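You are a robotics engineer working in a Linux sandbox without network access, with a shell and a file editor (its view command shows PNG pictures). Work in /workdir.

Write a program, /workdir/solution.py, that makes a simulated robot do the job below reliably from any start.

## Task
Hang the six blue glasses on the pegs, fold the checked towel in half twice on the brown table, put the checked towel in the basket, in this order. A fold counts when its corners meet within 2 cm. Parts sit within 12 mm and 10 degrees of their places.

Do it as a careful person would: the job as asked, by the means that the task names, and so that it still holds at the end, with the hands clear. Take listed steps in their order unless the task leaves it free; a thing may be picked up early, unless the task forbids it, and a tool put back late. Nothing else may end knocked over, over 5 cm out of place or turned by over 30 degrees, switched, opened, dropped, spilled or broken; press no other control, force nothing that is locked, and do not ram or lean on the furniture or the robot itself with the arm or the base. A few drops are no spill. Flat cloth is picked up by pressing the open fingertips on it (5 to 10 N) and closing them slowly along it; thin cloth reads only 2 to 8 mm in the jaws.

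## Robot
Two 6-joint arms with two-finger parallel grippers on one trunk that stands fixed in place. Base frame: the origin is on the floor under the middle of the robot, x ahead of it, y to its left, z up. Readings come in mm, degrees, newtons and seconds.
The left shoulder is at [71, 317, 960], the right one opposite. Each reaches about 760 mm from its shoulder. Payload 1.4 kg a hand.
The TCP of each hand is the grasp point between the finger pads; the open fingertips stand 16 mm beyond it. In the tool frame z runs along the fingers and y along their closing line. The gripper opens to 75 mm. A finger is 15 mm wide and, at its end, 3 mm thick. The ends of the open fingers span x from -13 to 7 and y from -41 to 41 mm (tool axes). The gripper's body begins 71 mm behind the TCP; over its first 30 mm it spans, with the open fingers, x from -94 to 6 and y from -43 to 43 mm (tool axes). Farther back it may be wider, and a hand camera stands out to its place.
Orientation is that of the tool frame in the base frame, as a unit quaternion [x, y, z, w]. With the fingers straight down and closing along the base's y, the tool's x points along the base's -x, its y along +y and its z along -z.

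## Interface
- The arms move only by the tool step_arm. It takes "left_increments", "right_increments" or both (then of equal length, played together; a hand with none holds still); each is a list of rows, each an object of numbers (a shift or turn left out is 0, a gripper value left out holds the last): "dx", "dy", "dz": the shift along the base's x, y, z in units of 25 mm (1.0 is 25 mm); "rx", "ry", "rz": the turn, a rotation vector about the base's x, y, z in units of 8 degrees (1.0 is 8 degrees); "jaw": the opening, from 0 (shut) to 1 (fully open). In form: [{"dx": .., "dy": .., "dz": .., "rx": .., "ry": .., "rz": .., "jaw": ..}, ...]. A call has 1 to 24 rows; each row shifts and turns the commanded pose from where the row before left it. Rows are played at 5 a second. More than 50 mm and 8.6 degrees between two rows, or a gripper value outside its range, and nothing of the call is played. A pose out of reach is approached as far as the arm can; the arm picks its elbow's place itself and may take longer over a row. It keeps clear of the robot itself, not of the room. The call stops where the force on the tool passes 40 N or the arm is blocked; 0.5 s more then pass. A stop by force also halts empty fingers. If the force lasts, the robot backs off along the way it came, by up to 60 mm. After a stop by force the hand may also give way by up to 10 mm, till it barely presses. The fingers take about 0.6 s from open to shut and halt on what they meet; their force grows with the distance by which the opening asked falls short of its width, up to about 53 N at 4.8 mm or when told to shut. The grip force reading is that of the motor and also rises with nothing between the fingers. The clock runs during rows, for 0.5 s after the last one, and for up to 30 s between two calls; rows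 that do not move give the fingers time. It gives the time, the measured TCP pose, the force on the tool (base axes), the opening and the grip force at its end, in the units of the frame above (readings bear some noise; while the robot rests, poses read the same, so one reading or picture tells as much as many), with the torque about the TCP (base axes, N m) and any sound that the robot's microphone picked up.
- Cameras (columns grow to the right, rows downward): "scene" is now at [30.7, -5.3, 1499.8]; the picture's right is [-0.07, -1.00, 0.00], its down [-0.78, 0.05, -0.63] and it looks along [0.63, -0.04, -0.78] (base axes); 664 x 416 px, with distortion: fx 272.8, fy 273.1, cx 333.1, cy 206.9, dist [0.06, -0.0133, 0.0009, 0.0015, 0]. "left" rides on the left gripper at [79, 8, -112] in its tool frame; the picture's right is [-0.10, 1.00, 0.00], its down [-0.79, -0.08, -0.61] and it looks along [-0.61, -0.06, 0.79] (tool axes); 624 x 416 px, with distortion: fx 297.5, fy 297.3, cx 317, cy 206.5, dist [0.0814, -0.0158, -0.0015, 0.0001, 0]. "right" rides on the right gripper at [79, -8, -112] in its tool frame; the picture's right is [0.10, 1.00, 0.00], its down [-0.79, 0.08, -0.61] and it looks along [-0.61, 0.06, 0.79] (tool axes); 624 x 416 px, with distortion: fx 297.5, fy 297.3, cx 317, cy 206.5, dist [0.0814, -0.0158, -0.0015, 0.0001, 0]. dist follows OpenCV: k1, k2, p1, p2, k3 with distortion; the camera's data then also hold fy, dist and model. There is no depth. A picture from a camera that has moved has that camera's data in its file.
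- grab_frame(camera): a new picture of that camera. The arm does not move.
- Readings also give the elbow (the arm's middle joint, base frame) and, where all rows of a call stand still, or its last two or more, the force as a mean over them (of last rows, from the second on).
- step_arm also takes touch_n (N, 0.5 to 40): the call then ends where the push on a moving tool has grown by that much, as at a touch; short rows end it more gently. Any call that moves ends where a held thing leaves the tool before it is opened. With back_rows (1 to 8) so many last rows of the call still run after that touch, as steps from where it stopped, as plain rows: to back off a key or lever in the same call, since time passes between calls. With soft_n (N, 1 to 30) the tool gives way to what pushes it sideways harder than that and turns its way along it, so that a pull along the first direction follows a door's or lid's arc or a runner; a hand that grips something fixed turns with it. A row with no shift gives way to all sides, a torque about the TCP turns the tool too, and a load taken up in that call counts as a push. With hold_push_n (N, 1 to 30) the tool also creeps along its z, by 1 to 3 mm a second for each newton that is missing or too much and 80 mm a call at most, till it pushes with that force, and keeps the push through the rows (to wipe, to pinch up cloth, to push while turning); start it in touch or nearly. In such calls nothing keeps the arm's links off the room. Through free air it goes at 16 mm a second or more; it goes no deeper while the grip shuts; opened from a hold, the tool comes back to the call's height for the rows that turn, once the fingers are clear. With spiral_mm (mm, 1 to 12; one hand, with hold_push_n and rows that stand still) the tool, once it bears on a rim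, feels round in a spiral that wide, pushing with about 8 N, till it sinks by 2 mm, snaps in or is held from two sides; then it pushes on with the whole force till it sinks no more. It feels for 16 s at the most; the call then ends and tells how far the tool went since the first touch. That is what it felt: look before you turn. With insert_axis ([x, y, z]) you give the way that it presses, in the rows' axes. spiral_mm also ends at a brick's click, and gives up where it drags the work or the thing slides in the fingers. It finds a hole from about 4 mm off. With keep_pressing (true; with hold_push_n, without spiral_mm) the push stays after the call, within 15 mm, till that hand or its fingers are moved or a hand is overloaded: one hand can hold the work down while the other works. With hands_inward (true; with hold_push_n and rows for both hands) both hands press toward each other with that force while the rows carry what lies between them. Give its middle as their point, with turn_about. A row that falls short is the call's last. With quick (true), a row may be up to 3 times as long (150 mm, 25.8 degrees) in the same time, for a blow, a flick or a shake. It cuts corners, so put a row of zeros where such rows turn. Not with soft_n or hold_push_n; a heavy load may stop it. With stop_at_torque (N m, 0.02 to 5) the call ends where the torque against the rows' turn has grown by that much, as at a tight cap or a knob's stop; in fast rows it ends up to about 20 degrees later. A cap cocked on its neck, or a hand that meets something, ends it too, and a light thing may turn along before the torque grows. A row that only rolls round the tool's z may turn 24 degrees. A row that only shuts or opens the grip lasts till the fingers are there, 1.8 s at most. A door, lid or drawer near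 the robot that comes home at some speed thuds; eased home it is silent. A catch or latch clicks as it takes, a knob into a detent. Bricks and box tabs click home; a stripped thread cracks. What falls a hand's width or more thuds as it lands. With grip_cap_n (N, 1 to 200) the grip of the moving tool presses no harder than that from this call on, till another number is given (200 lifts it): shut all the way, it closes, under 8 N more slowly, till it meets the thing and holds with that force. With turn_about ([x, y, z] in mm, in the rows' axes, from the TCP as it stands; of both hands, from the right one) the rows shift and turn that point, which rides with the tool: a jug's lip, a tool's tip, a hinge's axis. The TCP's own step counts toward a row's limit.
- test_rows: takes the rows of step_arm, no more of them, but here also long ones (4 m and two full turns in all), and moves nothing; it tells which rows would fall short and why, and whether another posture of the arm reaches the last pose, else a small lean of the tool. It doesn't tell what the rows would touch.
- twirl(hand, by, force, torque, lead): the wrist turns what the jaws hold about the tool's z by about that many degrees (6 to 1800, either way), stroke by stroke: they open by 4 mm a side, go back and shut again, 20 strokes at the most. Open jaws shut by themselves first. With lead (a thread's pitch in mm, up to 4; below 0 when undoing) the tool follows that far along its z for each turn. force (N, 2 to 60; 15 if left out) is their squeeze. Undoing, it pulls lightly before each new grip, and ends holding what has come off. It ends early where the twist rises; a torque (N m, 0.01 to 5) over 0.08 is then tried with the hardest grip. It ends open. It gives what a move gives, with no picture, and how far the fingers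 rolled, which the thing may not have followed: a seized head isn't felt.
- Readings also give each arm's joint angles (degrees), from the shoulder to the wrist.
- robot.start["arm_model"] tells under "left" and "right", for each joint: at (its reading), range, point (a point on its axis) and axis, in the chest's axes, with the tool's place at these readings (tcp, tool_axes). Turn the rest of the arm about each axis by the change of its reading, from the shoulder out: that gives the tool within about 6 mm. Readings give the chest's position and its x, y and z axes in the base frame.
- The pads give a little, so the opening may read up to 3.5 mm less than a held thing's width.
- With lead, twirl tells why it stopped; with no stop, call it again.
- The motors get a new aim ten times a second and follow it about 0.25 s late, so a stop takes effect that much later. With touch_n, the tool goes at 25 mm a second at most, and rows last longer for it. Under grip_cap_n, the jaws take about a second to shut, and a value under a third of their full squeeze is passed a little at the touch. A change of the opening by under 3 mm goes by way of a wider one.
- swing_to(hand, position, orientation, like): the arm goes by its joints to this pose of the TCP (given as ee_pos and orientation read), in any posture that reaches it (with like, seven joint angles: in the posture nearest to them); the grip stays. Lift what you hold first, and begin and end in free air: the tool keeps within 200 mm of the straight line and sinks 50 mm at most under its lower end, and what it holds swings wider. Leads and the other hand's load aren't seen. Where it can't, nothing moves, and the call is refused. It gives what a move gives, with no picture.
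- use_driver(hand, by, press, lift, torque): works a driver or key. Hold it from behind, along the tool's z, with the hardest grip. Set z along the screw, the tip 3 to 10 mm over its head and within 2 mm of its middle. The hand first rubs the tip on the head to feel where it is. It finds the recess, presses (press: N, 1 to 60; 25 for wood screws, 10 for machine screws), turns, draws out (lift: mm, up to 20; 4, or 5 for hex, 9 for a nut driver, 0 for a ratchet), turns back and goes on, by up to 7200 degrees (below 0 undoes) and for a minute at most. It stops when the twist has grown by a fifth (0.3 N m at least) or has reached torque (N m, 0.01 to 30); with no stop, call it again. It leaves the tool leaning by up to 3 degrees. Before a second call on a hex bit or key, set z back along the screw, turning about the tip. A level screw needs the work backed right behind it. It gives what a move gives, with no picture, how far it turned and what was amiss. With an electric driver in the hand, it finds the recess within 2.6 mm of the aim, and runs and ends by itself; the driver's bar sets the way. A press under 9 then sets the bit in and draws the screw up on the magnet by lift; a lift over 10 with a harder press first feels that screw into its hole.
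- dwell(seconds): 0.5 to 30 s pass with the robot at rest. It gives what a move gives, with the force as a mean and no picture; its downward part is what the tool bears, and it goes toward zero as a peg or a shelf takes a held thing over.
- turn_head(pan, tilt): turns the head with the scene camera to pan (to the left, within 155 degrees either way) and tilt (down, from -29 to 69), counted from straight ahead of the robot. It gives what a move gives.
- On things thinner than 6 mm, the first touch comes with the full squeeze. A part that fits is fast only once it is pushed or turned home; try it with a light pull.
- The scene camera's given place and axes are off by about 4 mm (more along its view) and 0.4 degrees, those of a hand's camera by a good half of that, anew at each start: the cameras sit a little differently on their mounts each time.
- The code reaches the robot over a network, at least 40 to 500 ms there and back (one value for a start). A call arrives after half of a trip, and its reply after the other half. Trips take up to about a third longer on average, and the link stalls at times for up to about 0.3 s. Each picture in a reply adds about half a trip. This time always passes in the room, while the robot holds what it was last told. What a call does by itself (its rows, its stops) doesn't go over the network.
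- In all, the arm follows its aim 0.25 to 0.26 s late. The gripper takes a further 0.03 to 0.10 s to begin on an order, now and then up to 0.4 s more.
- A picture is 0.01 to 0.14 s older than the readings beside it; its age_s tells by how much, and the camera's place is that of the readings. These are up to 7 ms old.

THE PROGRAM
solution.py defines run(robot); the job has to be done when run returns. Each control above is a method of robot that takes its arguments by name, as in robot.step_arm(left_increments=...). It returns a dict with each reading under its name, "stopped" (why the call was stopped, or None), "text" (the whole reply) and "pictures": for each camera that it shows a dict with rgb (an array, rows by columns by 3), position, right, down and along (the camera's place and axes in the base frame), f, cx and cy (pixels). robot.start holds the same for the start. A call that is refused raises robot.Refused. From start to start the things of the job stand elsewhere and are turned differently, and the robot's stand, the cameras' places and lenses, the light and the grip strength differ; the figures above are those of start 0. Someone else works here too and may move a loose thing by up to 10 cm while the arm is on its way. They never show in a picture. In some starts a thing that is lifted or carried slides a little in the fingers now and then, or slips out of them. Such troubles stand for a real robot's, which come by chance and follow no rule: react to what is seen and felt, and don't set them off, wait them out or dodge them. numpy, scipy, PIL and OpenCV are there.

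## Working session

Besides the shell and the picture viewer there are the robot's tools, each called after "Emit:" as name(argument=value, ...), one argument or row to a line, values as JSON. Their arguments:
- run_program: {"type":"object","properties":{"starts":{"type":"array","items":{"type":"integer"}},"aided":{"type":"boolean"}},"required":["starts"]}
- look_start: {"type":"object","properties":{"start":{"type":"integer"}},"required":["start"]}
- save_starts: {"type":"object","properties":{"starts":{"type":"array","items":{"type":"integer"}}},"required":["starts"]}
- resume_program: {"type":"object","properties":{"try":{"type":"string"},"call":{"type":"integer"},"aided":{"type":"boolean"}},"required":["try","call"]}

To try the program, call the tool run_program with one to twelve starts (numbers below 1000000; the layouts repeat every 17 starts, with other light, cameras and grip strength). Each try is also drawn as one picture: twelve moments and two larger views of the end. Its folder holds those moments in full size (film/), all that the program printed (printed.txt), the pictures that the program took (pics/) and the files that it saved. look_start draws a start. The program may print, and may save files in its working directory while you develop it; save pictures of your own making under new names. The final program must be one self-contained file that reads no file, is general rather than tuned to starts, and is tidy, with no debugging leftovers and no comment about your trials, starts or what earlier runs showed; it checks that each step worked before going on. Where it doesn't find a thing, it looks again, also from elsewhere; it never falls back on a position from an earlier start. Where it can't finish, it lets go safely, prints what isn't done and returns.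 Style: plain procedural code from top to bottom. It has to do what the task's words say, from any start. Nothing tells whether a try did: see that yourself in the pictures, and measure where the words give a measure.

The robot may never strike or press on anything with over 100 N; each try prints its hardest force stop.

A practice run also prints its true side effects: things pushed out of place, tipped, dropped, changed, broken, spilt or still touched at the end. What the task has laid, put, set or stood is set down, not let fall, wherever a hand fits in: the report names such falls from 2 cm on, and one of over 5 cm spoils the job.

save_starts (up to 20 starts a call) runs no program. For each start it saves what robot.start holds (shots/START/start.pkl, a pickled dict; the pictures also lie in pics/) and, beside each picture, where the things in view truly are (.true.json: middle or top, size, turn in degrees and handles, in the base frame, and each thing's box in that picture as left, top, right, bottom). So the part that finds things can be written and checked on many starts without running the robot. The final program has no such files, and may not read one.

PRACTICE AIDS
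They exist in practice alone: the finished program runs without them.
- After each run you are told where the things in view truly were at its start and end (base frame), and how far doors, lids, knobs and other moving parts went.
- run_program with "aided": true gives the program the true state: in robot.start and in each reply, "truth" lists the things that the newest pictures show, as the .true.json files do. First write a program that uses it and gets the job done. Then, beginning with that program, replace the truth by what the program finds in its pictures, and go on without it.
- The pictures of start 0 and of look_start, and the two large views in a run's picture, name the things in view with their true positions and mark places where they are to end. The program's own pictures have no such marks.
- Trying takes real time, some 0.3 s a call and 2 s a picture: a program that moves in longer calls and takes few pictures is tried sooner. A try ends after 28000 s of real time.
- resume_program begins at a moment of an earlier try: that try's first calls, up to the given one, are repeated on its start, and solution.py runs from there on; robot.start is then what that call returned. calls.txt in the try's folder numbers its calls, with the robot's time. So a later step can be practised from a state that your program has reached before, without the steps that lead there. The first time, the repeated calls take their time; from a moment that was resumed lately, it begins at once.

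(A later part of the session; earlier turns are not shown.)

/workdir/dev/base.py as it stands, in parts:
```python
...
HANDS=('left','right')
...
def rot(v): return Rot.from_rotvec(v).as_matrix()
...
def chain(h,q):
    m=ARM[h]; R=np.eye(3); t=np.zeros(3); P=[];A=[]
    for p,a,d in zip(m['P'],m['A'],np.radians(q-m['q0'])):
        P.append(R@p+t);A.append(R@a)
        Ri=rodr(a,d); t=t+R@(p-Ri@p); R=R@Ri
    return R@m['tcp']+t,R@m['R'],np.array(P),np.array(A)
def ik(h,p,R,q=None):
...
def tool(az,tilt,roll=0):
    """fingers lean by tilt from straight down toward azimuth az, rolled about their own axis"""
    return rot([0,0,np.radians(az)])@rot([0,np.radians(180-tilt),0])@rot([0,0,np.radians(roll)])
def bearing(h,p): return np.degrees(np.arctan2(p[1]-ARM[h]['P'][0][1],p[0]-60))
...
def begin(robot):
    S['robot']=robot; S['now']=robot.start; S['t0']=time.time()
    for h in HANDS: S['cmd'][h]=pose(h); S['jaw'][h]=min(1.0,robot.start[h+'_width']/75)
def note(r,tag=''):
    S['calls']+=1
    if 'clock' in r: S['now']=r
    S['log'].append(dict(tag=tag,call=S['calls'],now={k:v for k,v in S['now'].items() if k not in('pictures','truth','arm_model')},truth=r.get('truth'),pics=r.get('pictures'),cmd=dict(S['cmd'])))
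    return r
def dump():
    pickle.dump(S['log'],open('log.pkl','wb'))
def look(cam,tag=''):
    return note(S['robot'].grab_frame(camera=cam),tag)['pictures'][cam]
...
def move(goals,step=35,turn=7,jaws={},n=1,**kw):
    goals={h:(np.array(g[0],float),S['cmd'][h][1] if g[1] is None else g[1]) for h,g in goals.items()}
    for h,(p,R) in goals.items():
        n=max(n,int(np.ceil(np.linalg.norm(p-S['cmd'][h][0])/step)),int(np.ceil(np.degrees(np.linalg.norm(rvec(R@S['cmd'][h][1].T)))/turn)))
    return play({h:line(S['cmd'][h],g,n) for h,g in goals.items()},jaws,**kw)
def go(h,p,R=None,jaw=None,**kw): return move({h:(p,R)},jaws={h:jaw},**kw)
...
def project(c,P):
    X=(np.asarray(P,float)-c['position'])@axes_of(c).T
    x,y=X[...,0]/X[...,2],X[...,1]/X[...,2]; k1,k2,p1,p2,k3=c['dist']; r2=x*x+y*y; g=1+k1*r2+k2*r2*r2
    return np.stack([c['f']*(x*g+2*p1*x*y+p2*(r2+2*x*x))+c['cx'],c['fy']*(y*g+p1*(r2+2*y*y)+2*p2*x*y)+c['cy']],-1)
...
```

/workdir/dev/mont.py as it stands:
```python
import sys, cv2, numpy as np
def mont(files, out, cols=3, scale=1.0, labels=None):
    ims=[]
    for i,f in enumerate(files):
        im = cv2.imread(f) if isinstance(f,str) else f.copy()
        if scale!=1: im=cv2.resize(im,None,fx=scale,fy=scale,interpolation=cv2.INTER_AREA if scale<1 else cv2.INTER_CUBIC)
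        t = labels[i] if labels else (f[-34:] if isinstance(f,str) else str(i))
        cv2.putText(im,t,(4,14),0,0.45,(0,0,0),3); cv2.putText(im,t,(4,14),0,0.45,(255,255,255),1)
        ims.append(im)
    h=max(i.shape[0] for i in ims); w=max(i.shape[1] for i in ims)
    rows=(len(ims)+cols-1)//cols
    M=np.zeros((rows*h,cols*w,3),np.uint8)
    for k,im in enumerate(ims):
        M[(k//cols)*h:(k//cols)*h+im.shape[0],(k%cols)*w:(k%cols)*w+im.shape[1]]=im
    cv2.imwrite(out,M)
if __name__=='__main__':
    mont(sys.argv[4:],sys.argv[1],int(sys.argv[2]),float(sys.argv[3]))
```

```bash
cd /workdir; ls runs/004_start3 runs/004_start3/pics; head -32 runs/004_start3/printed.txt | cut -c1-220; python3 dev/mont.py dev/m1.png 3 1 $(ls runs/004_start3/pics/*.png | tail -n +4 | head -6)
```

```text
runs/004_start3:
calls.txt
film
film.png
log.pkl
pics
printed.txt
solution.py

runs/004_start3/pics:
000_left.json
000_left.png
000_right.json
000_right.png
000_scene.json
000_scene.png
013_scene.json
013_scene.png
015_left.json
015_left.png
017_left.json
017_left.png
020_left.json
020_left.png
027_left.json
027_left.png
029_left.json
029_left.png
030_scene.json
030_scene.png
032_left.json
032_left.png
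033_scene.json
033_scene.png
035_scene.json
035_scene.png
[1] ready t=2.7 real=3 
     left [389.  303.6 927.7] off [-11.    3.6  -2.3] [-0.5  1.6 -1.2] F [-3.3, -0.7, -0.5] w 75.0 0.0 q [ -0.9   6.1 109.7  45.8  88.9  -2. ]
     right [ 278.6 -328.7 1001.1] off [-1.4  1.3  1.1] [-0.4  1.3 -3.2] F [1.3, -0.8, 0.7] w 75.0 0.0 q [ -8.8 -17.9 114.3  66.8  82.  -24.4]
[2] +2x t=3.7 real=4 
     left [393.1 303.5 927.4] off [-8.9  3.5 -2.6] [-0.3  1.1 -0.1] F [-2.9, 0.6, 0.0] w 75.0 0.0 q [ -0.8   6.7 109.3  45.2  89.4  -0.8]
[3] +2x t=4.7 real=4 
     left [395.8 302.5 928.6] off [-8.2  2.5 -1.4] [-0.2  0.8 -0. ] F [-3.1, 1.0, -0.1] w 75.0 0.1 q [ -0.6   6.9 108.7  45.2  89.5  -0.5]
[4] +2x t=5.7 real=5 
     left [397.9 302.  928.4] off [-8.1  2.  -1.6] [-0.2  0.8  0.1] F [-3.5, 0.7, -2.1] w 75.0 0.1 q [ -0.5   7.4 108.3  45.2  89.5  -0.4]
[5] +2x t=6.6 real=7 
     left [399.7 301.9 928.2] off [-8.3  1.9 -1.8] [-0.2  0.8  0.1] F [-3.2, 0.3, -0.5] w 75.0 0.1 q [ -0.5   7.7 107.9  45.2  89.5  -0.4]
[6] 0 t=7.6 real=8 
     left [400.2 302.  928.4] off [-7.8  2.  -1.6] [-0.3  0.7 -0.1] F [-3.6, -0.2, -1.9] w 75.0 0.0 q [ -0.5   7.8 107.8  45.2  89.5  -0.4]
[7] -3z t=8.6 real=9 
     left [401.  301.9 927.4] off [-7.   1.9  0.4] [-0.3  0.8 -0.2] F [-2.0, 0.3, 0.6] w 75.0 0.0 q [ -0.5   8.  107.8  45.   89.5  -0.4]
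[8] -3z t=9.6 real=10 
     left [403.5 301.6 926.5] off [-4.5  1.6  2.5] [-0.2  0.4 -0. ] F [-2.2, 0.2, 0.6] w 75.0 0.0 q [ -0.4   8.2 107.8  44.3  89.6  -0.4]
[9] -3z t=10.6 real=12 
     left [406.3 301.4 926.4] off [-1.7  1.4  5.4] [-0.3 -0.2 -0.1] F [-0.2, 0.6, 0.5] w 75.0 0.1 q [ -0.4   8.3 107.8  43.6  89.6  -0.3]
[509. 256. 751.]
[12] over t=14.2 real=16 
     left [486.1 240.5 830.1] off [-10.9   2.5   0.1] [0.2 0.9 0.9] F [-2.8, 0.5, 0.5] w 45.0 0.1 q [ 7.9 33.5 95.7 31.8 89.6 -1.1]
[14] low t=15.8 real=20 
     left [498.7 239.2 783.3] off [-13.3   1.2  -1.7] [0.3 2.1 0.6] F [-3.8, 0.4, -0.5] w 45.0 0.1 q [ 7.9 41.7 93.4 26.9 89.6 -1.5]
[16] down t=19.0 real=33 stopped in row 9 (left hand): the force on the tool changed by as much as was asked; the commanded pose now lies on the row's line, as far along as the tool got stopped in row 9 (left hand): the 
     left [511.4 238.6 772.5] off [-0.6  0.6 22.5] [ 0.  -0.1  0.6] F [-0.7, 0.6, 3.1] w 45.0 0.1 q [ 7.7 43.8 93.  23.1 89.5 -1.6]
[18] press t=20.8 real=40 
     left [511.1 238.5 772. ] off [-0.3 -0.1 -0.5] [0. 0. 0.] F [-4.3, 0.6, 2.6] w 45.0 0.0 q [ 7.8 43.8 93.  23.  89.5 -1.7]
[19] close t=22.2 real=45 
     left [512.  237.8 771.7] off [ 0.6 -0.8 -0.8] [-0.1 -0.1 -0. ] F [-4.5, -1.1, 2.8] w 34.1 0.2 q [ 7.8 43.9 92.9 22.9 89.3 -1.7]
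[20] close t=23.6 real=49 
     left [512.3 237.3 771.6] off [ 0.9 -1.3 -0.9] [-0.2 -0.1 -0.3] F [-3.6, 0.3, 2.6] w 22.0 0.3 q [ 7.8 44.  92.9 22.9 89.2 -1.7]
```

View /workdir/dev/m1.png

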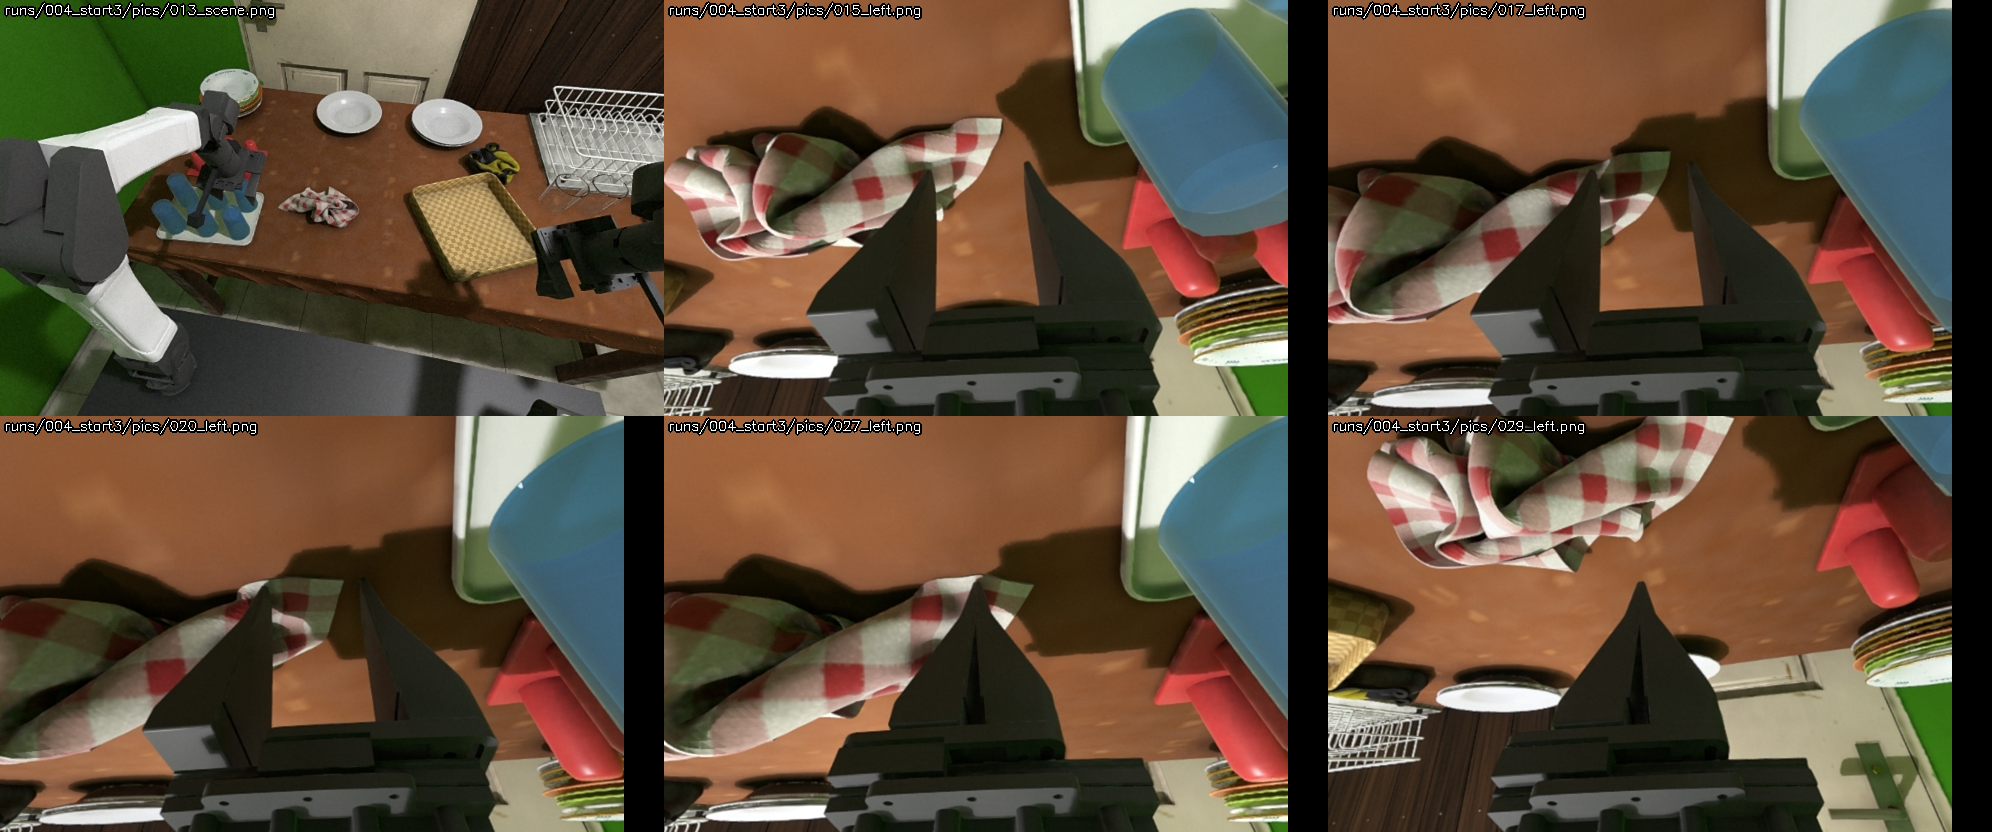

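```bash
cd /workdir; cat > dev/e2.py <<'E'
def run(robot):
    begin(robot)
    try:
        T={t['name']:t for t in robot.start.get('truth') or []}
        tray=np.array(T['draining tray']['centre']); tw=np.array(T['checked towel']['centre'])
        move({'left':([250,420,1020],tool(30,25)),'right':([230,-430,1020],tool(-30,25))},tag='ready')
        for pan,tilt in ((10,52),(-15,58),(30,45)):
            note(robot.turn_head(pan=pan,tilt=tilt)); look('scene','survey')
        note(robot.turn_head(pan=10,tilt=52))
        L=[(-130,0,960,0,0,0),(-60,-60,940,5,0,0),(-60,60,930,10,10,0),(0,0,920,15,0,20),(-40,0,930,30,0,0),(20,-50,920,45,0,0),(20,60,920,45,10,0),(120,0,920,45,0,0),(190,40,930,50,0,0),(60,0,960,25,-25,0),(-20,-120,930,20,20,-30)]
        for dx,dy,z,tilt,az,roll in L:
            p=np.array([tray[0]+dx,tray[1]+dy,z]); R=tool(bearing('left',p)+az,tilt,roll)
            if ik('left',p,R)[1]>1: print('skip',p); continue
            go('left',p,R,tag='L'); look('left','L')
        L=[(-120,0,940,15,0,0),(-60,60,900,20,20,0),(-40,-40,900,30,0,0),(20,0,880,40,20,0),(-100,100,860,10,-20,20),(-60,0,1000,35,0,0),(-140,-30,850,25,30,0)]
        for h in HANDS:
          for dx,dy,z,tilt,az,roll in L:
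            s=1 if h=='left' else -1
            p=np.array([tw[0]+dx,tw[1]+dy*s-(0 if h=='left' else 60),z]); R=tool(bearing(h,p)+az*s,tilt+(0 if h=='left' else 8),roll*s)
            if ik(h,p,R)[1]>1: print('skip',p); continue
            go(h,p,R,tag='T'); look(h,'T')
          look('scene','witharm')
          if h=='left': go('left',[250,420,1020],tool(30,25),tag='park')
        for p,tilt,az in (([400,-200,930],10,0),([450,-100,900],20,-30),([380,-330,950],10,20),([450,-300,900],35,30)):
            go('right',p,tool(bearing('right',p)+az,tilt),tag='B'); look('right','B')
    finally: dump()
E
cat dev/base.py dev/e2.py > solution.py
```

```text
(no output)
```

Emit:
run_program(
  starts=[3,4,5,10],
  aided=true,
)

```text
start 3: the program ran to its end; ended at 85 s after 69 calls; force stops 0; side effects: none; picture: runs/005_start3/film.png
truly, at the start (base frame, mm): blue glass middle [490.0, 521.0, 801.0], turned -86.0 degrees; blue glass middle [496.0, 434.0, 801.0], turned -86.0 degrees; blue glass middle [502.0, 346.0, 801.0], turned -86.0 degrees; blue glass middle [400.0, 515.0, 801.0], turned -86.0 degrees; blue glass middle [406.0, 427.0, 801.0], turned -86.0 degrees; blue glass middle [412.0, 340.0, 801.0], turned -86.0 degrees; checked towel middle [521.0, 118.0, 774.0], its own corners [[510.0, 139.0, 751.0], [525.0, 23.0, 763.0], [530.0, 114.0, 813.0], [509.0, 256.0, 751.0]], 21% lying open; brown table top [695.0, -144.0, 750.0], turned -90.0 degrees; towel basket top [538.0, -289.0, 754.0], turned -66.0 degrees; draining tray middle [451.0, 430.0, 755.0], turned -86.0 degrees; basket middle [538.0, -289.0, 775.0], turned -66.0 degrees
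truly, at the end (base frame, mm): blue glass middle [490.0, 521.0, 801.0], turned -86.0 degrees; blue glass middle [496.0, 434.0, 801.0], turned -86.0 degrees; blue glass middle [502.0, 346.0, 801.0], turned -86.0 degrees; blue glass middle [400.0, 515.0, 801.0], turned -86.0 degrees; blue glass middle [406.0, 427.0, 801.0], turned -86.0 degrees; blue glass middle [412.0, 340.0, 801.0], turned -86.0 degrees; checked towel middle [521.0, 118.0, 774.0], its own corners [[510.0, 139.0, 751.0], [525.0, 23.0, 763.0], [530.0, 114.0, 813.0], [509.0, 256.0, 751.0]], 21% lying open; brown table top [695.0, -144.0, 750.0], turned -90.0 degrees; towel basket top [538.0, -289.0, 754.0], turned -66.0 degrees; basket middle [538.0, -289.0, 775.0], turned -66.0 degrees; draining tray middle [451.0, 430.0, 755.0], turned -86.0 degrees; tumbler middle [660.0, -525.0, 796.0], turned -90.0 degrees; microfibre cloth middle [779.0, -370.0, 770.0], its own corners [[709.0, -365.0, 803.0], [776.0, -374.0, 753.0], [824.0, -411.0, 753.0], [779.0, -374.0, 792.0]], 29% lying open; tumbler middle [672.0, -618.0, 796.0], turned -90.0 degrees; hanging loop middle [817.0, -438.0, 752.0]
0.4, -0.1, 1.2] w 75.0 0.1 q [ 24.5  31.8  90.3  19.7 103.4  16.6]
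[39] T t=47.4 real=73 
     left [426.2 216.1 854.3] off [ 5.2 -1.9 -5.7] [-0.1 -0.5  2.3] F [3.2, -0.3, -1.0] w 75.0 0.1 q [ 15.6  26.1 100.8  43.   87.6 -34.7]
[41] T t=49.8 real=77 
     left [455.6 123.8 981.2] off [ -5.4   5.8 -18.8] [ 1.3  2.5 -2.2] F [0.7, -1.0, -1.4] w 75.0 0.0 q [23.7 15.5 89.7 42.7 88.6 -2.6]
[43] T t=52.0 real=81 
     left [378.5  91.1 857. ] off [-2.5  3.1  7. ] [ 0.1  0.8 -2.3] F [-0.1, 0.4, 1.1] w 75.0 0.0 q [ 35.3  18.7 112.   28.  101.7  27.4]
[46] park t=56.0 real=87 
     left [ 252.7  422.7 1018.6] off [ 2.7  2.7 -1.4] [ 0.7 -0.9  1.7] F [-1.2, -1.0, -1.5] w 75.0 0.1 q [-32.4 -23.4 115.4  61.9  89.9  -0.7]
[47] T t=59.8 real=91 
     right [404.6  58.7 944.6] off [3.6 0.7 4.6] [ 1.5 -1.3 -2. ] F [-2.6, -2.8, -1.0] w 75.0 0.1 q [46.2 38.4 62.1 54.5 90.6  1.6]
[49] T t=62.0 real=95 
     right [454.7  -1.3 891.3] off [-6.3  0.7 -8.7] [-1.2  2.   2.4] F [3.2, 2.4, -0.1] w 75.0 0.0 q [38.5 38.8 73.6 43.4 98.8 17.5]
[51] T t=64.3 real=98 
     right [477.8  87.9 903.6] off [ -3.2 -10.1   3.6] [-0.5  1.  -2.5] F [-3.4, -3.0, -0.6] w 75.0 0.0 q [43.  45.9 62.8 34.4 91.   1.8]
[53] T t=66.5 real=101 
     right [538.4  62.9 897. ] off [-2.6  4.9 17. ] [ 0.3 -0.1  2.5] F [-0.2, 0.2, 1.5] w 75.0 0.0 q [ 40.4  46.2  69.2  18.4 105.5  14.7]
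[55] T t=69.7 real=107 
     right [426.5 -36.7 854.7] off [ 5.5  5.3 -5.3] [ 0.4 -0.4 -2. ] F [3.1, 2.5, -0.4] w 75.0 0.0 q [ 37.1  35.   87.3  39.7  84.9 -35.7]
[57] T t=72.1 real=111 
     right [456.5  56.1 984.8] off [ -4.5  -1.9 -15.2] [-2.2  1.4  2.3] F [0.6, -0.4, -0.4] w 75.0 0.1 q [41.8 31.5 69.7 38.3 89.  -2.1]
[59] T t=74.3 real=115 
     right [380.7  88.7 858.7] off [-0.3  0.7  8.7] [-0.1  0.6  2.5] F [0.1, -0.1, 1.4] w 75.0 0.1 q [ 53.5  38.3  83.9  29.1 105.8  26.6]
[62] B t=77.8 real=120 
     right [ 404.2 -198.1  918.1] off [  4.2   1.9 -11.9] [-0.7 -0.1 -1.7] F [-0.2, -0.9, -1.9] w 75.0 0.1 q [16.8 20.6 93.5 56.1 91.1  1.9]
[64] B t=79.8 real=123 
     right [ 443.3 -102.8  903.7] off [-6.7 -2.8  3.7] [0.1 1.6 2.7] F [-3.1, -1.3, -1.6] w 75.0 0.0 q [27.9 30.  83.4 50.2 98.5 26.8]
[66] B t=82.6 real=128 
     right [ 386.5 -327.6  945.2] off [ 6.5  2.4 -4.8] [-0.7 -0.5 -2.3] F [2.3, -1.7, -0.1] w 75.0 0.0 q [ -3.8  12.3  97.9  59.7  87.9 -16. ]
[68] B t=84.8 real=131 
     right [ 439.9 -300.4  897.1] off [-10.1  -0.4  -2.9] [-0.7  3.2 -1.5] F [1.5, -0.2, 0.4] w 75.0 0.1 q [ -4.5  10.8 114.3  27.8  72.6 -28.6]

start 4: the program ran to its end; ended at 70 s after 69 calls; force stops 0; side effects: none; picture: runs/005_start4/film.png
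truly, at the start (base frame, mm): blue glass middle [458.0, 373.0, 801.0], turned -97.0 degrees; blue glass middle [447.0, 286.0, 801.0], turned -97.0 degrees; blue glass middle [437.0, 199.0, 801.0], turned -97.0 degrees; blue glass middle [368.0, 384.0, 801.0], turned -97.0 degrees; blue glass middle [358.0, 297.0, 801.0], turned -97.0 degrees; blue glass middle [347.0, 210.0, 801.0], turned -97.0 degrees; checked towel middle [471.0, -32.0, 774.0], its own corners [[460.0, -11.0, 751.0], [474.0, -127.0, 763.0], [480.0, -36.0, 813.0], [459.0, 106.0, 751.0]], 21% lying open; towel basket top [440.0, -409.0, 754.0], turned -89.0 degrees; draining tray middle [403.0, 292.0, 755.0], turned -97.0 degrees; basket middle [440.0, -409.0, 775.0], turned -89.0 degrees
truly, at the end (base frame, mm): blue glass middle [458.0, 373.0, 801.0], turned -97.0 degrees; blue glass middle [447.0, 286.0, 801.0], turned -97.0 degrees; blue glass middle [437.0, 199.0, 801.0], turned -97.0 degrees; blue glass middle [368.0, 384.0, 801.0], turned -97.0 degrees; blue glass middle [358.0, 297.0, 801.0], turned -97.0 degrees; blue glass middle [347.0, 210.0, 801.0], turned -97.0 degrees; checked towel middle [471.0, -32.0, 774.0], its own corners [[460.0, -11.0, 751.0], [474.0, -127.0, 763.0], [480.0, -36.0, 813.0], [459.0, 106.0, 751.0]], 21% lying open; brown table top [645.0, -294.0, 750.0], turned -90.0 degrees; towel basket top [440.0, -409.0, 754.0], turned -89.0 degrees; basket middle [440.0, -409.0, 775.0], turned -89.0 degrees; draining tray middle [403.0, 292.0, 755.0], turned -97.0 degrees; microfibre cloth middle [727.0, -521.0, 767.0], its own corners [[618.0, -488.0, 756.0], [726.0, -524.0, 753.0], [776.0, -563.0, 753.0], [729.0, -525.0, 791.0]], 31% lying open; tumbler middle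 [610.0, -675.0, 796.0], turned -90.0 degrees; glass stand middle [600.0, 310.0, 787.0], turned -90.0 degrees
40.9  39.   80.3  23.6 103.1  16.5]
[39] T t=39.5 real=68 
     left [377.1  65.6 853.2] off [ 6.1 -2.4 -6.8] [ 0.1 -0.4  2.3] F [2.8, -2.1, -1.4] w 75.0 0.1 q [ 39.2  30.1  94.9  45.   87.7 -35.1]
[41] T t=41.5 real=71 
     left [406.5 -28.  981.9] off [ -4.5   4.  -18.1] [ 2.2  1.6 -2.3] F [0.0, -0.9, -0.7] w 75.0 0.0 q [43.3 25.6 75.9 46.2 89.  -2.3]
[43] T t=43.4 real=75 
     left [329.1 -58.8 855.2] off [-1.9  3.2  5.2] [ 0.1  0.6 -2.5] F [-0.4, 0.1, 0.7] w 75.0 0.0 q [ 54.9  32.1  92.6  33.7 101.5  27. ]
[46] park t=47.4 real=81 
     left [ 250.9  421.6 1016.7] off [ 0.9  1.6 -3.3] [ 0.7 -0.4  1.6] F [-1.0, -1.7, -1.3] w 75.0 0.2 q [-32.3 -23.5 115.8  62.   90.1  -0.8]
[47] T t=50.2 real=84 
     right [ 347.7 -102.4  939. ] off [ -3.3 -10.4  -1. ] [-0.6  0.5 -1.8] F [-2.3, -1.6, -1.7] w 75.0 0.1 q [ 34.6   6.6 107.2  44.   90.5   0.7]
[49] T t=52.0 real=88 
     right [ 408.7 -149.5  907.8] off [-2.3  2.5  7.8] [ 0.3 -0.   2.4] F [-0.1, -0.2, 1.7] w 75.0 0.2 q [ 25.3  10.7 111.1  31.5  99.1  18. ]
[51] T t=53.8 real=91 
     right [425.1 -62.8 899.2] off [ -5.9 -10.8  -0.8] [-0.9  1.3 -2.5] F [-2.6, -2.0, -0.3] w 75.0 0.1 q [ 33.3  16.3 109.5  17.8  91.2   1.7]
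[53] T t=55.6 real=94 
     right [486.  -87.6 887.4] off [-5.   4.4  7.4] [-0.3  0.6  2.7] F [-0.4, -0.1, 1.3] w 75.0 0.1 q [ 30.8  21.3 111.3   2.4 106.4  15.4]
[55] T t=58.2 real=98 
     right [ 380.4 -190.3  858. ] off [ 9.4  1.7 -2. ] [ 0.4 -1.1 -2.3] F [2.3, 1.5, -0.2] w 75.0 0.1 q [ 20.8  11.7 120.4  29.4  85.2 -35.3]
[57] T t=60.4 real=101 
     right [405.  -96.  982.6] off [ -6.   -4.  -17.4] [-1.6  2.4  1.4] F [1.4, 0.3, -1.5] w 75.0 0.1 q [ 30.4   2.  108.3  29.6  89.   -1.4]
[59] T t=62.2 real=105 
     right [330.1 -62.2 855.3] off [-0.9 -0.2  5.3] [-0.5  0.9  2.5] F [0.5, -0.1, 0.9] w 75.0 0.0 q [ 45.8  10.5 125.5  16.1 106.5  27.8]
[62] B t=64.2 real=109 
     right [ 409.5 -193.8  934.1] off [9.5 6.2 4.1] [ 0.4 -4.1 -2. ] F [-2.3, -1.1, -0.8] w 75.0 0.1 q [17.2 17.6 93.9 54.5 91.4  2.5]
[64] B t=65.8 real=112 
     right [ 440.9 -101.   901.3] off [-9.1 -1.   1.3] [-0.1  1.6  2.8] F [-2.2, -1.6, -0.8] w 75.0 0.2 q [28.3 29.9 84.2 49.7 98.6 27.1]
[66] B t=68.2 real=116 
     right [ 387.1 -329.8  946.3] off [ 7.1  0.2 -3.7] [-0.6 -0.8 -2.3] F [3.4, -0.5, -0.3] w 75.0 0.1 q [ -4.2  12.2  97.8  59.6  87.7 -16.4]
[68] B t=70.0 real=119 
     right [ 441.5 -301.4  896.4] off [-8.5 -1.4 -3.6] [-0.8  2.8 -1.6] F [1.9, 0.2, 0.5] w 75.0 0.0 q [ -4.7  10.9 114.4  27.2  72.6 -28.6]

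start 5: the program ran to its end; ended at 67 s after 69 calls; force stops 0; side effects: none; picture: runs/005_start5/film.png
truly, at the start (base frame, mm): blue glass middle [493.0, 536.0, 801.0], turned -87.0 degrees; blue glass middle [497.0, 449.0, 801.0], turned -87.0 degrees; blue glass middle [502.0, 361.0, 801.0], turned -87.0 degrees; blue glass middle [403.0, 532.0, 801.0], turned -87.0 degrees; blue glass middle [408.0, 444.0, 801.0], turned -87.0 degrees; blue glass middle [412.0, 356.0, 801.0], turned -87.0 degrees; checked towel middle [521.0, 118.0, 774.0], its own corners [[510.0, 139.0, 751.0], [525.0, 23.0, 763.0], [530.0, 114.0, 813.0], [509.0, 256.0, 751.0]], 21% lying open; brown table top [695.0, -144.0, 750.0], turned -90.0 degrees; towel basket top [541.0, -297.0, 754.0], turned -89.0 degrees; draining tray middle [452.0, 446.0, 755.0], turned -87.0 degrees
truly, at the end (base frame, mm): blue glass middle [493.0, 536.0, 801.0], turned -87.0 degrees; blue glass middle [497.0, 449.0, 801.0], turned -87.0 degrees; blue glass middle [502.0, 361.0, 801.0], turned -87.0 degrees; blue glass middle [403.0, 532.0, 801.0], turned -87.0 degrees; blue glass middle [408.0, 444.0, 801.0], turned -87.0 degrees; blue glass middle [412.0, 356.0, 801.0], turned -87.0 degrees; checked towel middle [521.0, 118.0, 774.0], its own corners [[510.0, 139.0, 751.0], [525.0, 23.0, 763.0], [530.0, 114.0, 813.0], [509.0, 256.0, 751.0]], 21% lying open; brown table top [695.0, -144.0, 750.0], turned -90.0 degrees; towel basket top [541.0, -297.0, 754.0], turned -89.0 degrees; basket middle [541.0, -297.0, 775.0], turned -89.0 degrees; tumbler middle [660.0, -525.0, 796.0], turned -90.0 degrees; draining tray middle [452.0, 446.0, 755.0], turned -87.0 degrees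; microfibre cloth middle [777.0, -371.0, 768.0], its own corners [[684.0, -349.0, 781.0], [776.0, -374.0, 753.0], [826.0, -413.0, 753.0], [779.0, -374.0, 792.0]], 31% lying open; hanging loop middle [817.0, -439.0, 753.0]
 -2.5] F [1.0, 0.0, 2.1] w 75.0 0.1 q [ 24.3  31.5  90.6  19.8 103.1  16.5]
[39] T t=36.7 real=63 
     left [427.6 216.1 854.9] off [ 6.6 -1.9 -5.1] [ 0.  -0.7  2.3] F [3.0, -1.7, 0.1] w 75.0 0.1 q [ 15.6  26.2 100.5  43.   87.6 -34.7]
[41] T t=38.6 real=66 
     left [455.2 122.  985.5] off [ -5.8   4.  -14.5] [ 1.3  2.5 -2.5] F [0.4, -0.1, -0.4] w 75.0 0.1 q [23.9 15.5 88.7 43.6 88.4 -2.6]
[43] T t=40.2 real=70 
     left [377.1  92.  855. ] off [-3.9  4.   5. ] [ 0.1  1.2 -2.5] F [0.3, -0.5, -0.1] w 75.0 0.1 q [ 35.3  18.8 112.3  27.9 101.4  27.2]
[46] park t=43.4 real=75 
     left [ 251.4  422.8 1017.1] off [ 1.4  2.8 -2.9] [ 1.1 -1.   1.9] F [-1.4, -0.8, -1.9] w 75.0 0.0 q [-32.4 -24.  116.2  61.4  90.1  -0.6]
[47] T t=47.0 real=79 
     right [407.3  58.3 945.7] off [6.3 0.3 5.7] [ 1.3 -1.5 -2.5] F [-2.2, -2.2, -1.8] w 75.0 0.1 q [46.1 38.8 61.2 54.9 90.9  1.9]
[49] T t=48.7 real=82 
     right [457.   -1.8 892.3] off [-4.   0.2 -7.7] [-1.2  1.7  1.9] F [3.0, 2.9, 0.5] w 75.0 0.0 q [38.4 38.9 73.3 43.4 99.1 17.8]
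[51] T t=50.6 real=85 
     right [478.9  87.3 903. ] off [ -2.1 -10.7   3. ] [-0.7  0.9 -2.4] F [-4.3, -4.2, -0.2] w 75.0 0.0 q [43.  46.  62.7 34.4 91.3  1.7]
[53] T t=52.2 real=88 
     right [536.   63.8 895. ] off [-5.   5.8 15. ] [0.  0.  2.8] F [-0.2, -1.2, 1.4] w 75.0 0.1 q [ 40.7  46.2  69.6  18.2 105.7  14.6]
[55] T t=54.9 real=93 
     right [426.3 -36.  853.3] off [ 5.3  6.  -6.7] [ 0.4 -0.6 -2.1] F [2.8, 2.4, -0.1] w 75.0 0.0 q [ 37.2  35.2  87.5  39.3  85.1 -35.5]
[57] T t=56.8 real=96 
     right [457.5  51.9 985.1] off [ -3.5  -6.1 -14.9] [-2.3  1.4  2.4] F [-0.3, -0.9, -0.5] w 75.0 0.1 q [41.4 31.3 69.9 38.5 88.8 -2.6]
[59] T t=58.4 real=99 
     right [379.   85.2 858.4] off [-2.  -2.8  8.4] [-0.7  0.5  2.7] F [0.8, 0.9, 0.6] w 75.0 0.0 q [ 53.5  37.7  84.9  29.  106.   26.2]
[62] B t=61.0 real=104 
     right [ 400.2 -198.3  917.3] off [  0.2   1.7 -12.7] [-0.8 -0.1 -1.7] F [-0.6, -0.1, -2.5] w 75.0 0.0 q [16.9 19.8 94.6 55.7 91.1  2. ]
[64] B t=62.5 real=106 
     right [ 440.6 -103.3  901.2] off [-9.4 -3.3  1.2] [-0.2  1.7  2.9] F [-3.2, -1.7, -0.8] w 75.0 0.1 q [28.1 29.8 84.3 49.8 98.8 26.8]
[66] B t=64.8 real=110 
     right [ 386.6 -327.8  944.9] off [ 6.6  2.2 -5.1] [-0.7 -0.4 -2.5] F [2.4, -0.2, 0.1] w 75.0 0.1 q [ -3.8  12.5  97.8  59.7  87.9 -15.9]
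[68] B t=66.4 real=113 
     right [ 442.3 -299.5  898.6] off [-7.7  0.5 -1.4] [-0.9  3.  -1.5] F [1.1, 0.7, 0.7] w 75.0 0.1 q [ -4.3  10.9 113.8  27.9  72.9 -28.3]

start 10: the program ran to its end; ended at 79 s after 69 calls; force stops 0; side effects: none; picture: runs/005_start10/film.png
truly, at the start (base frame, mm): blue glass middle [491.0, 435.0, 801.0], turned -86.0 degrees; blue glass middle [497.0, 347.0, 801.0], turned -86.0 degrees; blue glass middle [503.0, 260.0, 801.0], turned -86.0 degrees; blue glass middle [401.0, 429.0, 801.0], turned -86.0 degrees; blue glass middle [407.0, 341.0, 801.0], turned -86.0 degrees; blue glass middle [413.0, 254.0, 801.0], turned -86.0 degrees; checked towel middle [521.0, 18.0, 774.0], its own corners [[510.0, 39.0, 751.0], [524.0, -77.0, 763.0], [530.0, 14.0, 813.0], [509.0, 156.0, 751.0]], 21% lying open; brown table top [695.0, -244.0, 750.0], turned -90.0 degrees; towel basket top [529.0, -326.0, 754.0], turned -68.0 degrees; draining tray middle [452.0, 344.0, 755.0], turned -86.0 degrees
truly, at the end (base frame, mm): blue glass middle [491.0, 435.0, 801.0], turned -86.0 degrees; blue glass middle [497.0, 347.0, 801.0], turned -86.0 degrees; blue glass middle [503.0, 260.0, 801.0], turned -86.0 degrees; blue glass middle [401.0, 429.0, 801.0], turned -86.0 degrees; blue glass middle [407.0, 341.0, 801.0], turned -86.0 degrees; blue glass middle [413.0, 254.0, 801.0], turned -86.0 degrees; checked towel middle [521.0, 18.0, 774.0], its own corners [[510.0, 39.0, 751.0], [524.0, -77.0, 763.0], [530.0, 14.0, 813.0], [509.0, 156.0, 751.0]], 21% lying open; brown table top [695.0, -244.0, 750.0], turned -90.0 degrees; towel basket top [529.0, -326.0, 754.0], turned -68.0 degrees; basket middle [529.0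, -326.0, 775.0], turned -68.0 degrees; draining tray middle [452.0, 344.0, 755.0], turned -86.0 degrees; microfibre cloth middle [777.0, -471.0, 767.0], its own corners [[668.0, -438.0, 756.0], [776.0, -474.0, 753.0], [826.0, -513.0, 753.0], [779.0, -475.0, 791.0]], 31% lying open; tumbler middle [660.0, -625.0, 796.0], turned -90.0 degrees
] F [-0.4, 0.5, 1.4] w 75.0 0.0 q [ 33.8  41.4  74.8  26.3 102.9  16.3]
[39] T t=44.2 real=71 
     left [426.6 112.  851.4] off [ 5.6 -6.  -8.6] [-0.  -0.5  2.3] F [2.5, -2.4, -0.8] w 75.0 0.0 q [ 29.7  33.8  89.4  46.6  87.7 -34.6]
[41] T t=46.5 real=75 
     left [456.3  21.7 981.2] off [ -4.7   3.7 -18.8] [ 1.6  2.4 -1.6] F [0.0, 0.2, -1.5] w 75.0 0.0 q [34.8 27.6 72.9 47.4 88.8 -1.6]
[43] T t=48.7 real=79 
     left [380.  -15.4 861.7] off [-1.  -3.4 11.7] [-0.8  0.  -1.2] F [-0.8, 0.2, 1.2] w 75.0 0.1 q [ 46.3  31.   92.9  33.7 102.   28.7]
[46] park t=52.9 real=85 
     left [ 252.8  419.6 1013.6] off [ 2.8 -0.4 -6.4] [ 0.9 -0.8  1.9] F [-1.8, -0.7, -2.2] w 75.0 0.1 q [-31.6 -24.  116.9  60.9  90.4   0.2]
[47] T t=56.2 real=89 
     right [399.8 -49.1 938.8] off [-1.2 -7.1 -1.2] [-0.4  0.2 -2.1] F [-2.1, -1.7, -0.7] w 75.0 0.2 q [36.6 22.2 87.7 47.6 90.7  1.4]
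[49] T t=58.3 real=93 
     right [459.3 -98.8 908.8] off [-1.7  3.2  8.8] [0.3 0.2 2.5] F [0.5, -0.1, 0.8] w 75.0 0.1 q [28.3 24.9 91.9 36.6 98.8 17.5]
[51] T t=60.3 real=97 
     right [476.6 -13.9 901.7] off [ -4.4 -11.9   1.7] [-0.7  1.2 -2.6] F [-3.2, -2.5, -0.5] w 75.0 0.0 q [34.7 30.5 88.6 24.3 91.1  1.6]
[53] T t=62.4 real=100 
     right [538.7 -36.2 890.8] off [-2.3  5.8 10.8] [-0.1  0.5  2.7] F [-0.3, 0.5, 0.9] w 75.0 0.0 q [ 32.4  34.8  89.7  10.1 105.7  15. ]
[55] T t=65.2 real=105 
     right [ 429.  -137.7  854. ] off [ 8.   4.3 -6. ] [ 0.3 -0.7 -2. ] F [2.9, 1.9, -0.3] w 75.0 0.0 q [ 25.3  25.1 103.   33.8  85.  -35.5]
[57] T t=67.4 real=108 
     right [458.8 -46.9 979.6] off [ -2.2  -4.9 -20.4] [-2.2  2.5  2.4] F [-0.6, 0.6, -0.6] w 75.0 0.2 q [32.1 17.9 90.1 32.2 88.4 -2.5]
[59] T t=69.5 real=112 
     right [381.7 -14.8 855.1] off [ 0.7 -2.8  5.1] [-0.5  1.   2.7] F [0.4, -0.2, -0.9] w 75.0 0.1 q [ 45.1  24.  107.3  20.6 105.7  26.4]
[62] B t=72.0 real=117 
     right [ 409.1 -197.6  926.8] off [ 9.1  2.4 -3.2] [ 0.  -2.7 -1.9] F [-1.7, -0.2, -0.8] w 75.0 0.1 q [16.6 18.9 93.8 54.8 91.1  2. ]
[64] B t=73.9 real=120 
     right [ 443.5 -102.2  901.5] off [-6.5 -2.2  1.5] [0.  1.7 3. ] F [-2.6, -1.2, -0.1] w 75.0 0.1 q [27.9 30.3 83.4 50.  98.4 26.6]
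[66] B t=76.7 real=124 
     right [ 387.  -328.8  946.1] off [ 7.   1.2 -3.9] [-0.6 -0.4 -1.1] F [3.2, -0.4, 1.6] w 75.0 0.1 q [ -4.   12.6  97.4  60.1  87.5 -17.3]
[68] B t=78.8 real=127 
     right [ 443.7 -299.3  897. ] off [-6.3  0.7 -3. ] [-1.1  3.1 -1.2] F [1.6, 0.6, 1.1] w 75.0 0.1 q [ -4.2  11.4 113.6  27.8  72.8 -28.7]
```

```bash
cd /workdir; ls runs; for d in runs/00[5-8]*; do tail -2 $d/printed.txt | head -1; done
```

```text
001_start0
003_start3
004_start3
005_start10
005_start3
005_start4
005_start5
[68] B t=78.8 real=127 
[68] B t=84.8 real=131 
[68] B t=70.0 real=119 
[68] B t=66.4 real=113 
```

```bash
cd /workdir/dev; cat > an1.py <<'E'
from base import *
np.set_printoptions(precision=2)
for st in (3,4,5,10):
    L=pickle.load(open(f'../runs/005_start{st}/log.pkl','rb'))
    for h in HANDS:
        D=[];E=[];prev=None;fk=[]
        for e in L:
            if e['pics']: continue
            q=np.delete(np.array(e['now'][h+'_joint angles']),2)
            qc,_=ik(h,*e['cmd'][h],q)
            if prev is not None and np.abs(qc-prev).max()>1:
                D.append(qc-prev);E.append(q-qc)
            prev=qc
            fk.append(chain(h,q)[0]-e['now'][h+'_ee_pos'])
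        D=np.array(D);E=np.array(E)
        print(st,h,'fk err',np.abs(fk).max(0))
        print('   up  ',np.array([np.median(E[D[:,j]>3,j]) for j in range(6)]),np.array([np.std(E[D[:,j]>3,j]) for j in range(6)]))
        print('   down',np.array([np.median(E[D[:,j]<-3,j]) for j in range(6)]),np.array([np.std(E[D[:,j]<-3,j]) for j in range(6)]))
E
python3 an1.py
cat > ov.py <<'E'
from base import *
from mont import mont
import sys
L=pickle.load(open(f'../runs/005_start{sys.argv[1]}/log.pkl','rb'))
ims=[]
T={}
for e in L:
    for t in e['truth'] or []: T[t['name']+(str(t['centre']) if t['name']=='blue glass' else '')]=t
for e in L:
    for cam,c in (e['pics'] or {}).items():
        im=cv2.cvtColor(c['rgb'],cv2.COLOR_RGB2BGR).copy()
        for t in T.values():
            if t['name']=='blue glass':
                a=np.linspace(0,2*np.pi,30)
                for z in (754,849):
                    P=np.c_[t['centre'][0]+30*np.cos(a),t['centre'][1]+30*np.sin(a),0*a+z]
                    if ((P-c['position'])@c['along']).min()>50: cv2.polylines(im,[project(c,P).astype(np.int32)],True,(0,255,255))
            elif t['name'] in('draining tray','basket','glass stand'):
                R=rot([0,0,np.radians(t['yaw'])])
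                P=np.array([[1,1,1],[1,-1,1],[-1,-1,1],[-1,1,1]])*np.array(t['size'])/2@R.T+t['centre']
                if t['name']=='glass stand': P[:,2]=756
                P=np.concatenate([np.linspace(P[i],P[(i+1)%4],10) for i in range(4)])
                if ((P-c['position'])@c['along']).min()>50: cv2.polylines(im,[project(c,P).astype(np.int32)],True,(0,255,0))
        ims.append(im)
mont([ims[i] for i in (0,3,4,6,8,10,11,14,len(ims)-2)],'m1.png',3,1)
E
python3 ov.py 4
```

```text
3 left fk err [0.37 0.52 0.51]
   up   [-0.47 -1.03 -0.58 -1.89 -1.14 -2.04] [0.26 0.28 0.4  0.52 0.14 0.72]
   down [0.23 1.19 1.49 1.15 0.75 1.67] [0.18 0.58 0.28 0.71 0.25 0.31]
3 right fk err [0.43 0.4  0.53]
   up   [-0.25 -1.06 -0.89 -1.47 -1.4  -1.96] [0.15 0.46 0.67 0.35 0.81 1.42]
   down [0.22 1.48 1.11 1.58 1.1  1.9 ] [0.2  0.23 0.71 1.49 0.4  0.52]
4 left fk err [0.45 0.53 0.55]
   up   [-0.38 -1.14 -0.71 -1.49 -1.21 -1.71] [0.21 0.35 0.71 0.79 0.24 0.75]
   down [0.26 0.97 1.8  0.85 0.92 1.7 ] [0.13 0.61 0.31 0.95 0.3  0.23]
4 right fk err [0.35 0.47 0.56]
   up   [-0.36 -1.17 -0.49 -1.78 -1.33 -1.77] [0.36 0.28 0.25 0.96 0.75 1.05]
   down [0.31 0.98 1.18 1.73 1.16 2.03] [0.31 0.13 0.23 0.61 0.36 0.48]
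5 left fk err [0.58 0.67 0.61]
   up   [-0.53 -1.26 -0.53 -2.09 -1.39 -1.89] [0.14 0.29 0.29 0.43 0.15 0.65]
   down [0.17 0.99 1.42 1.29 0.94 1.85] [0.19 0.82 0.43 0.85 0.3  0.27]
5 right fk err [0.3  0.62 0.55]
   up   [-0.29 -1.13 -0.85 -1.67 -1.26 -2.15] [0.11 0.23 0.98 0.45 0.84 1.61]
   down [0.44 1.21 0.91 1.34 1.17 2.  ] [0.19 0.39 0.22 1.36 0.44 0.5 ]
10 left fk err [0.6  0.42 0.51]
   up   [-0.3  -1.17 -0.67 -2.22 -1.3  -1.62] [0.16 0.32 0.99 0.57 0.23 0.68]
   down [0.44 1.34 1.41 1.19 0.95 2.  ] [0.24 0.96 0.45 0.8  0.31 0.52]
10 right fk err [0.55 0.42 0.35]
   up   [-0.61 -0.78 -1.04 -1.74 -1.68 -2.25] [0.16 0.34 0.3  0.98 0.93 1.51]
   down [0.16 1.52 1.08 1.45 1.07 1.59] [0.13 0.81 0.46 0.9  0.48 0.35]
```

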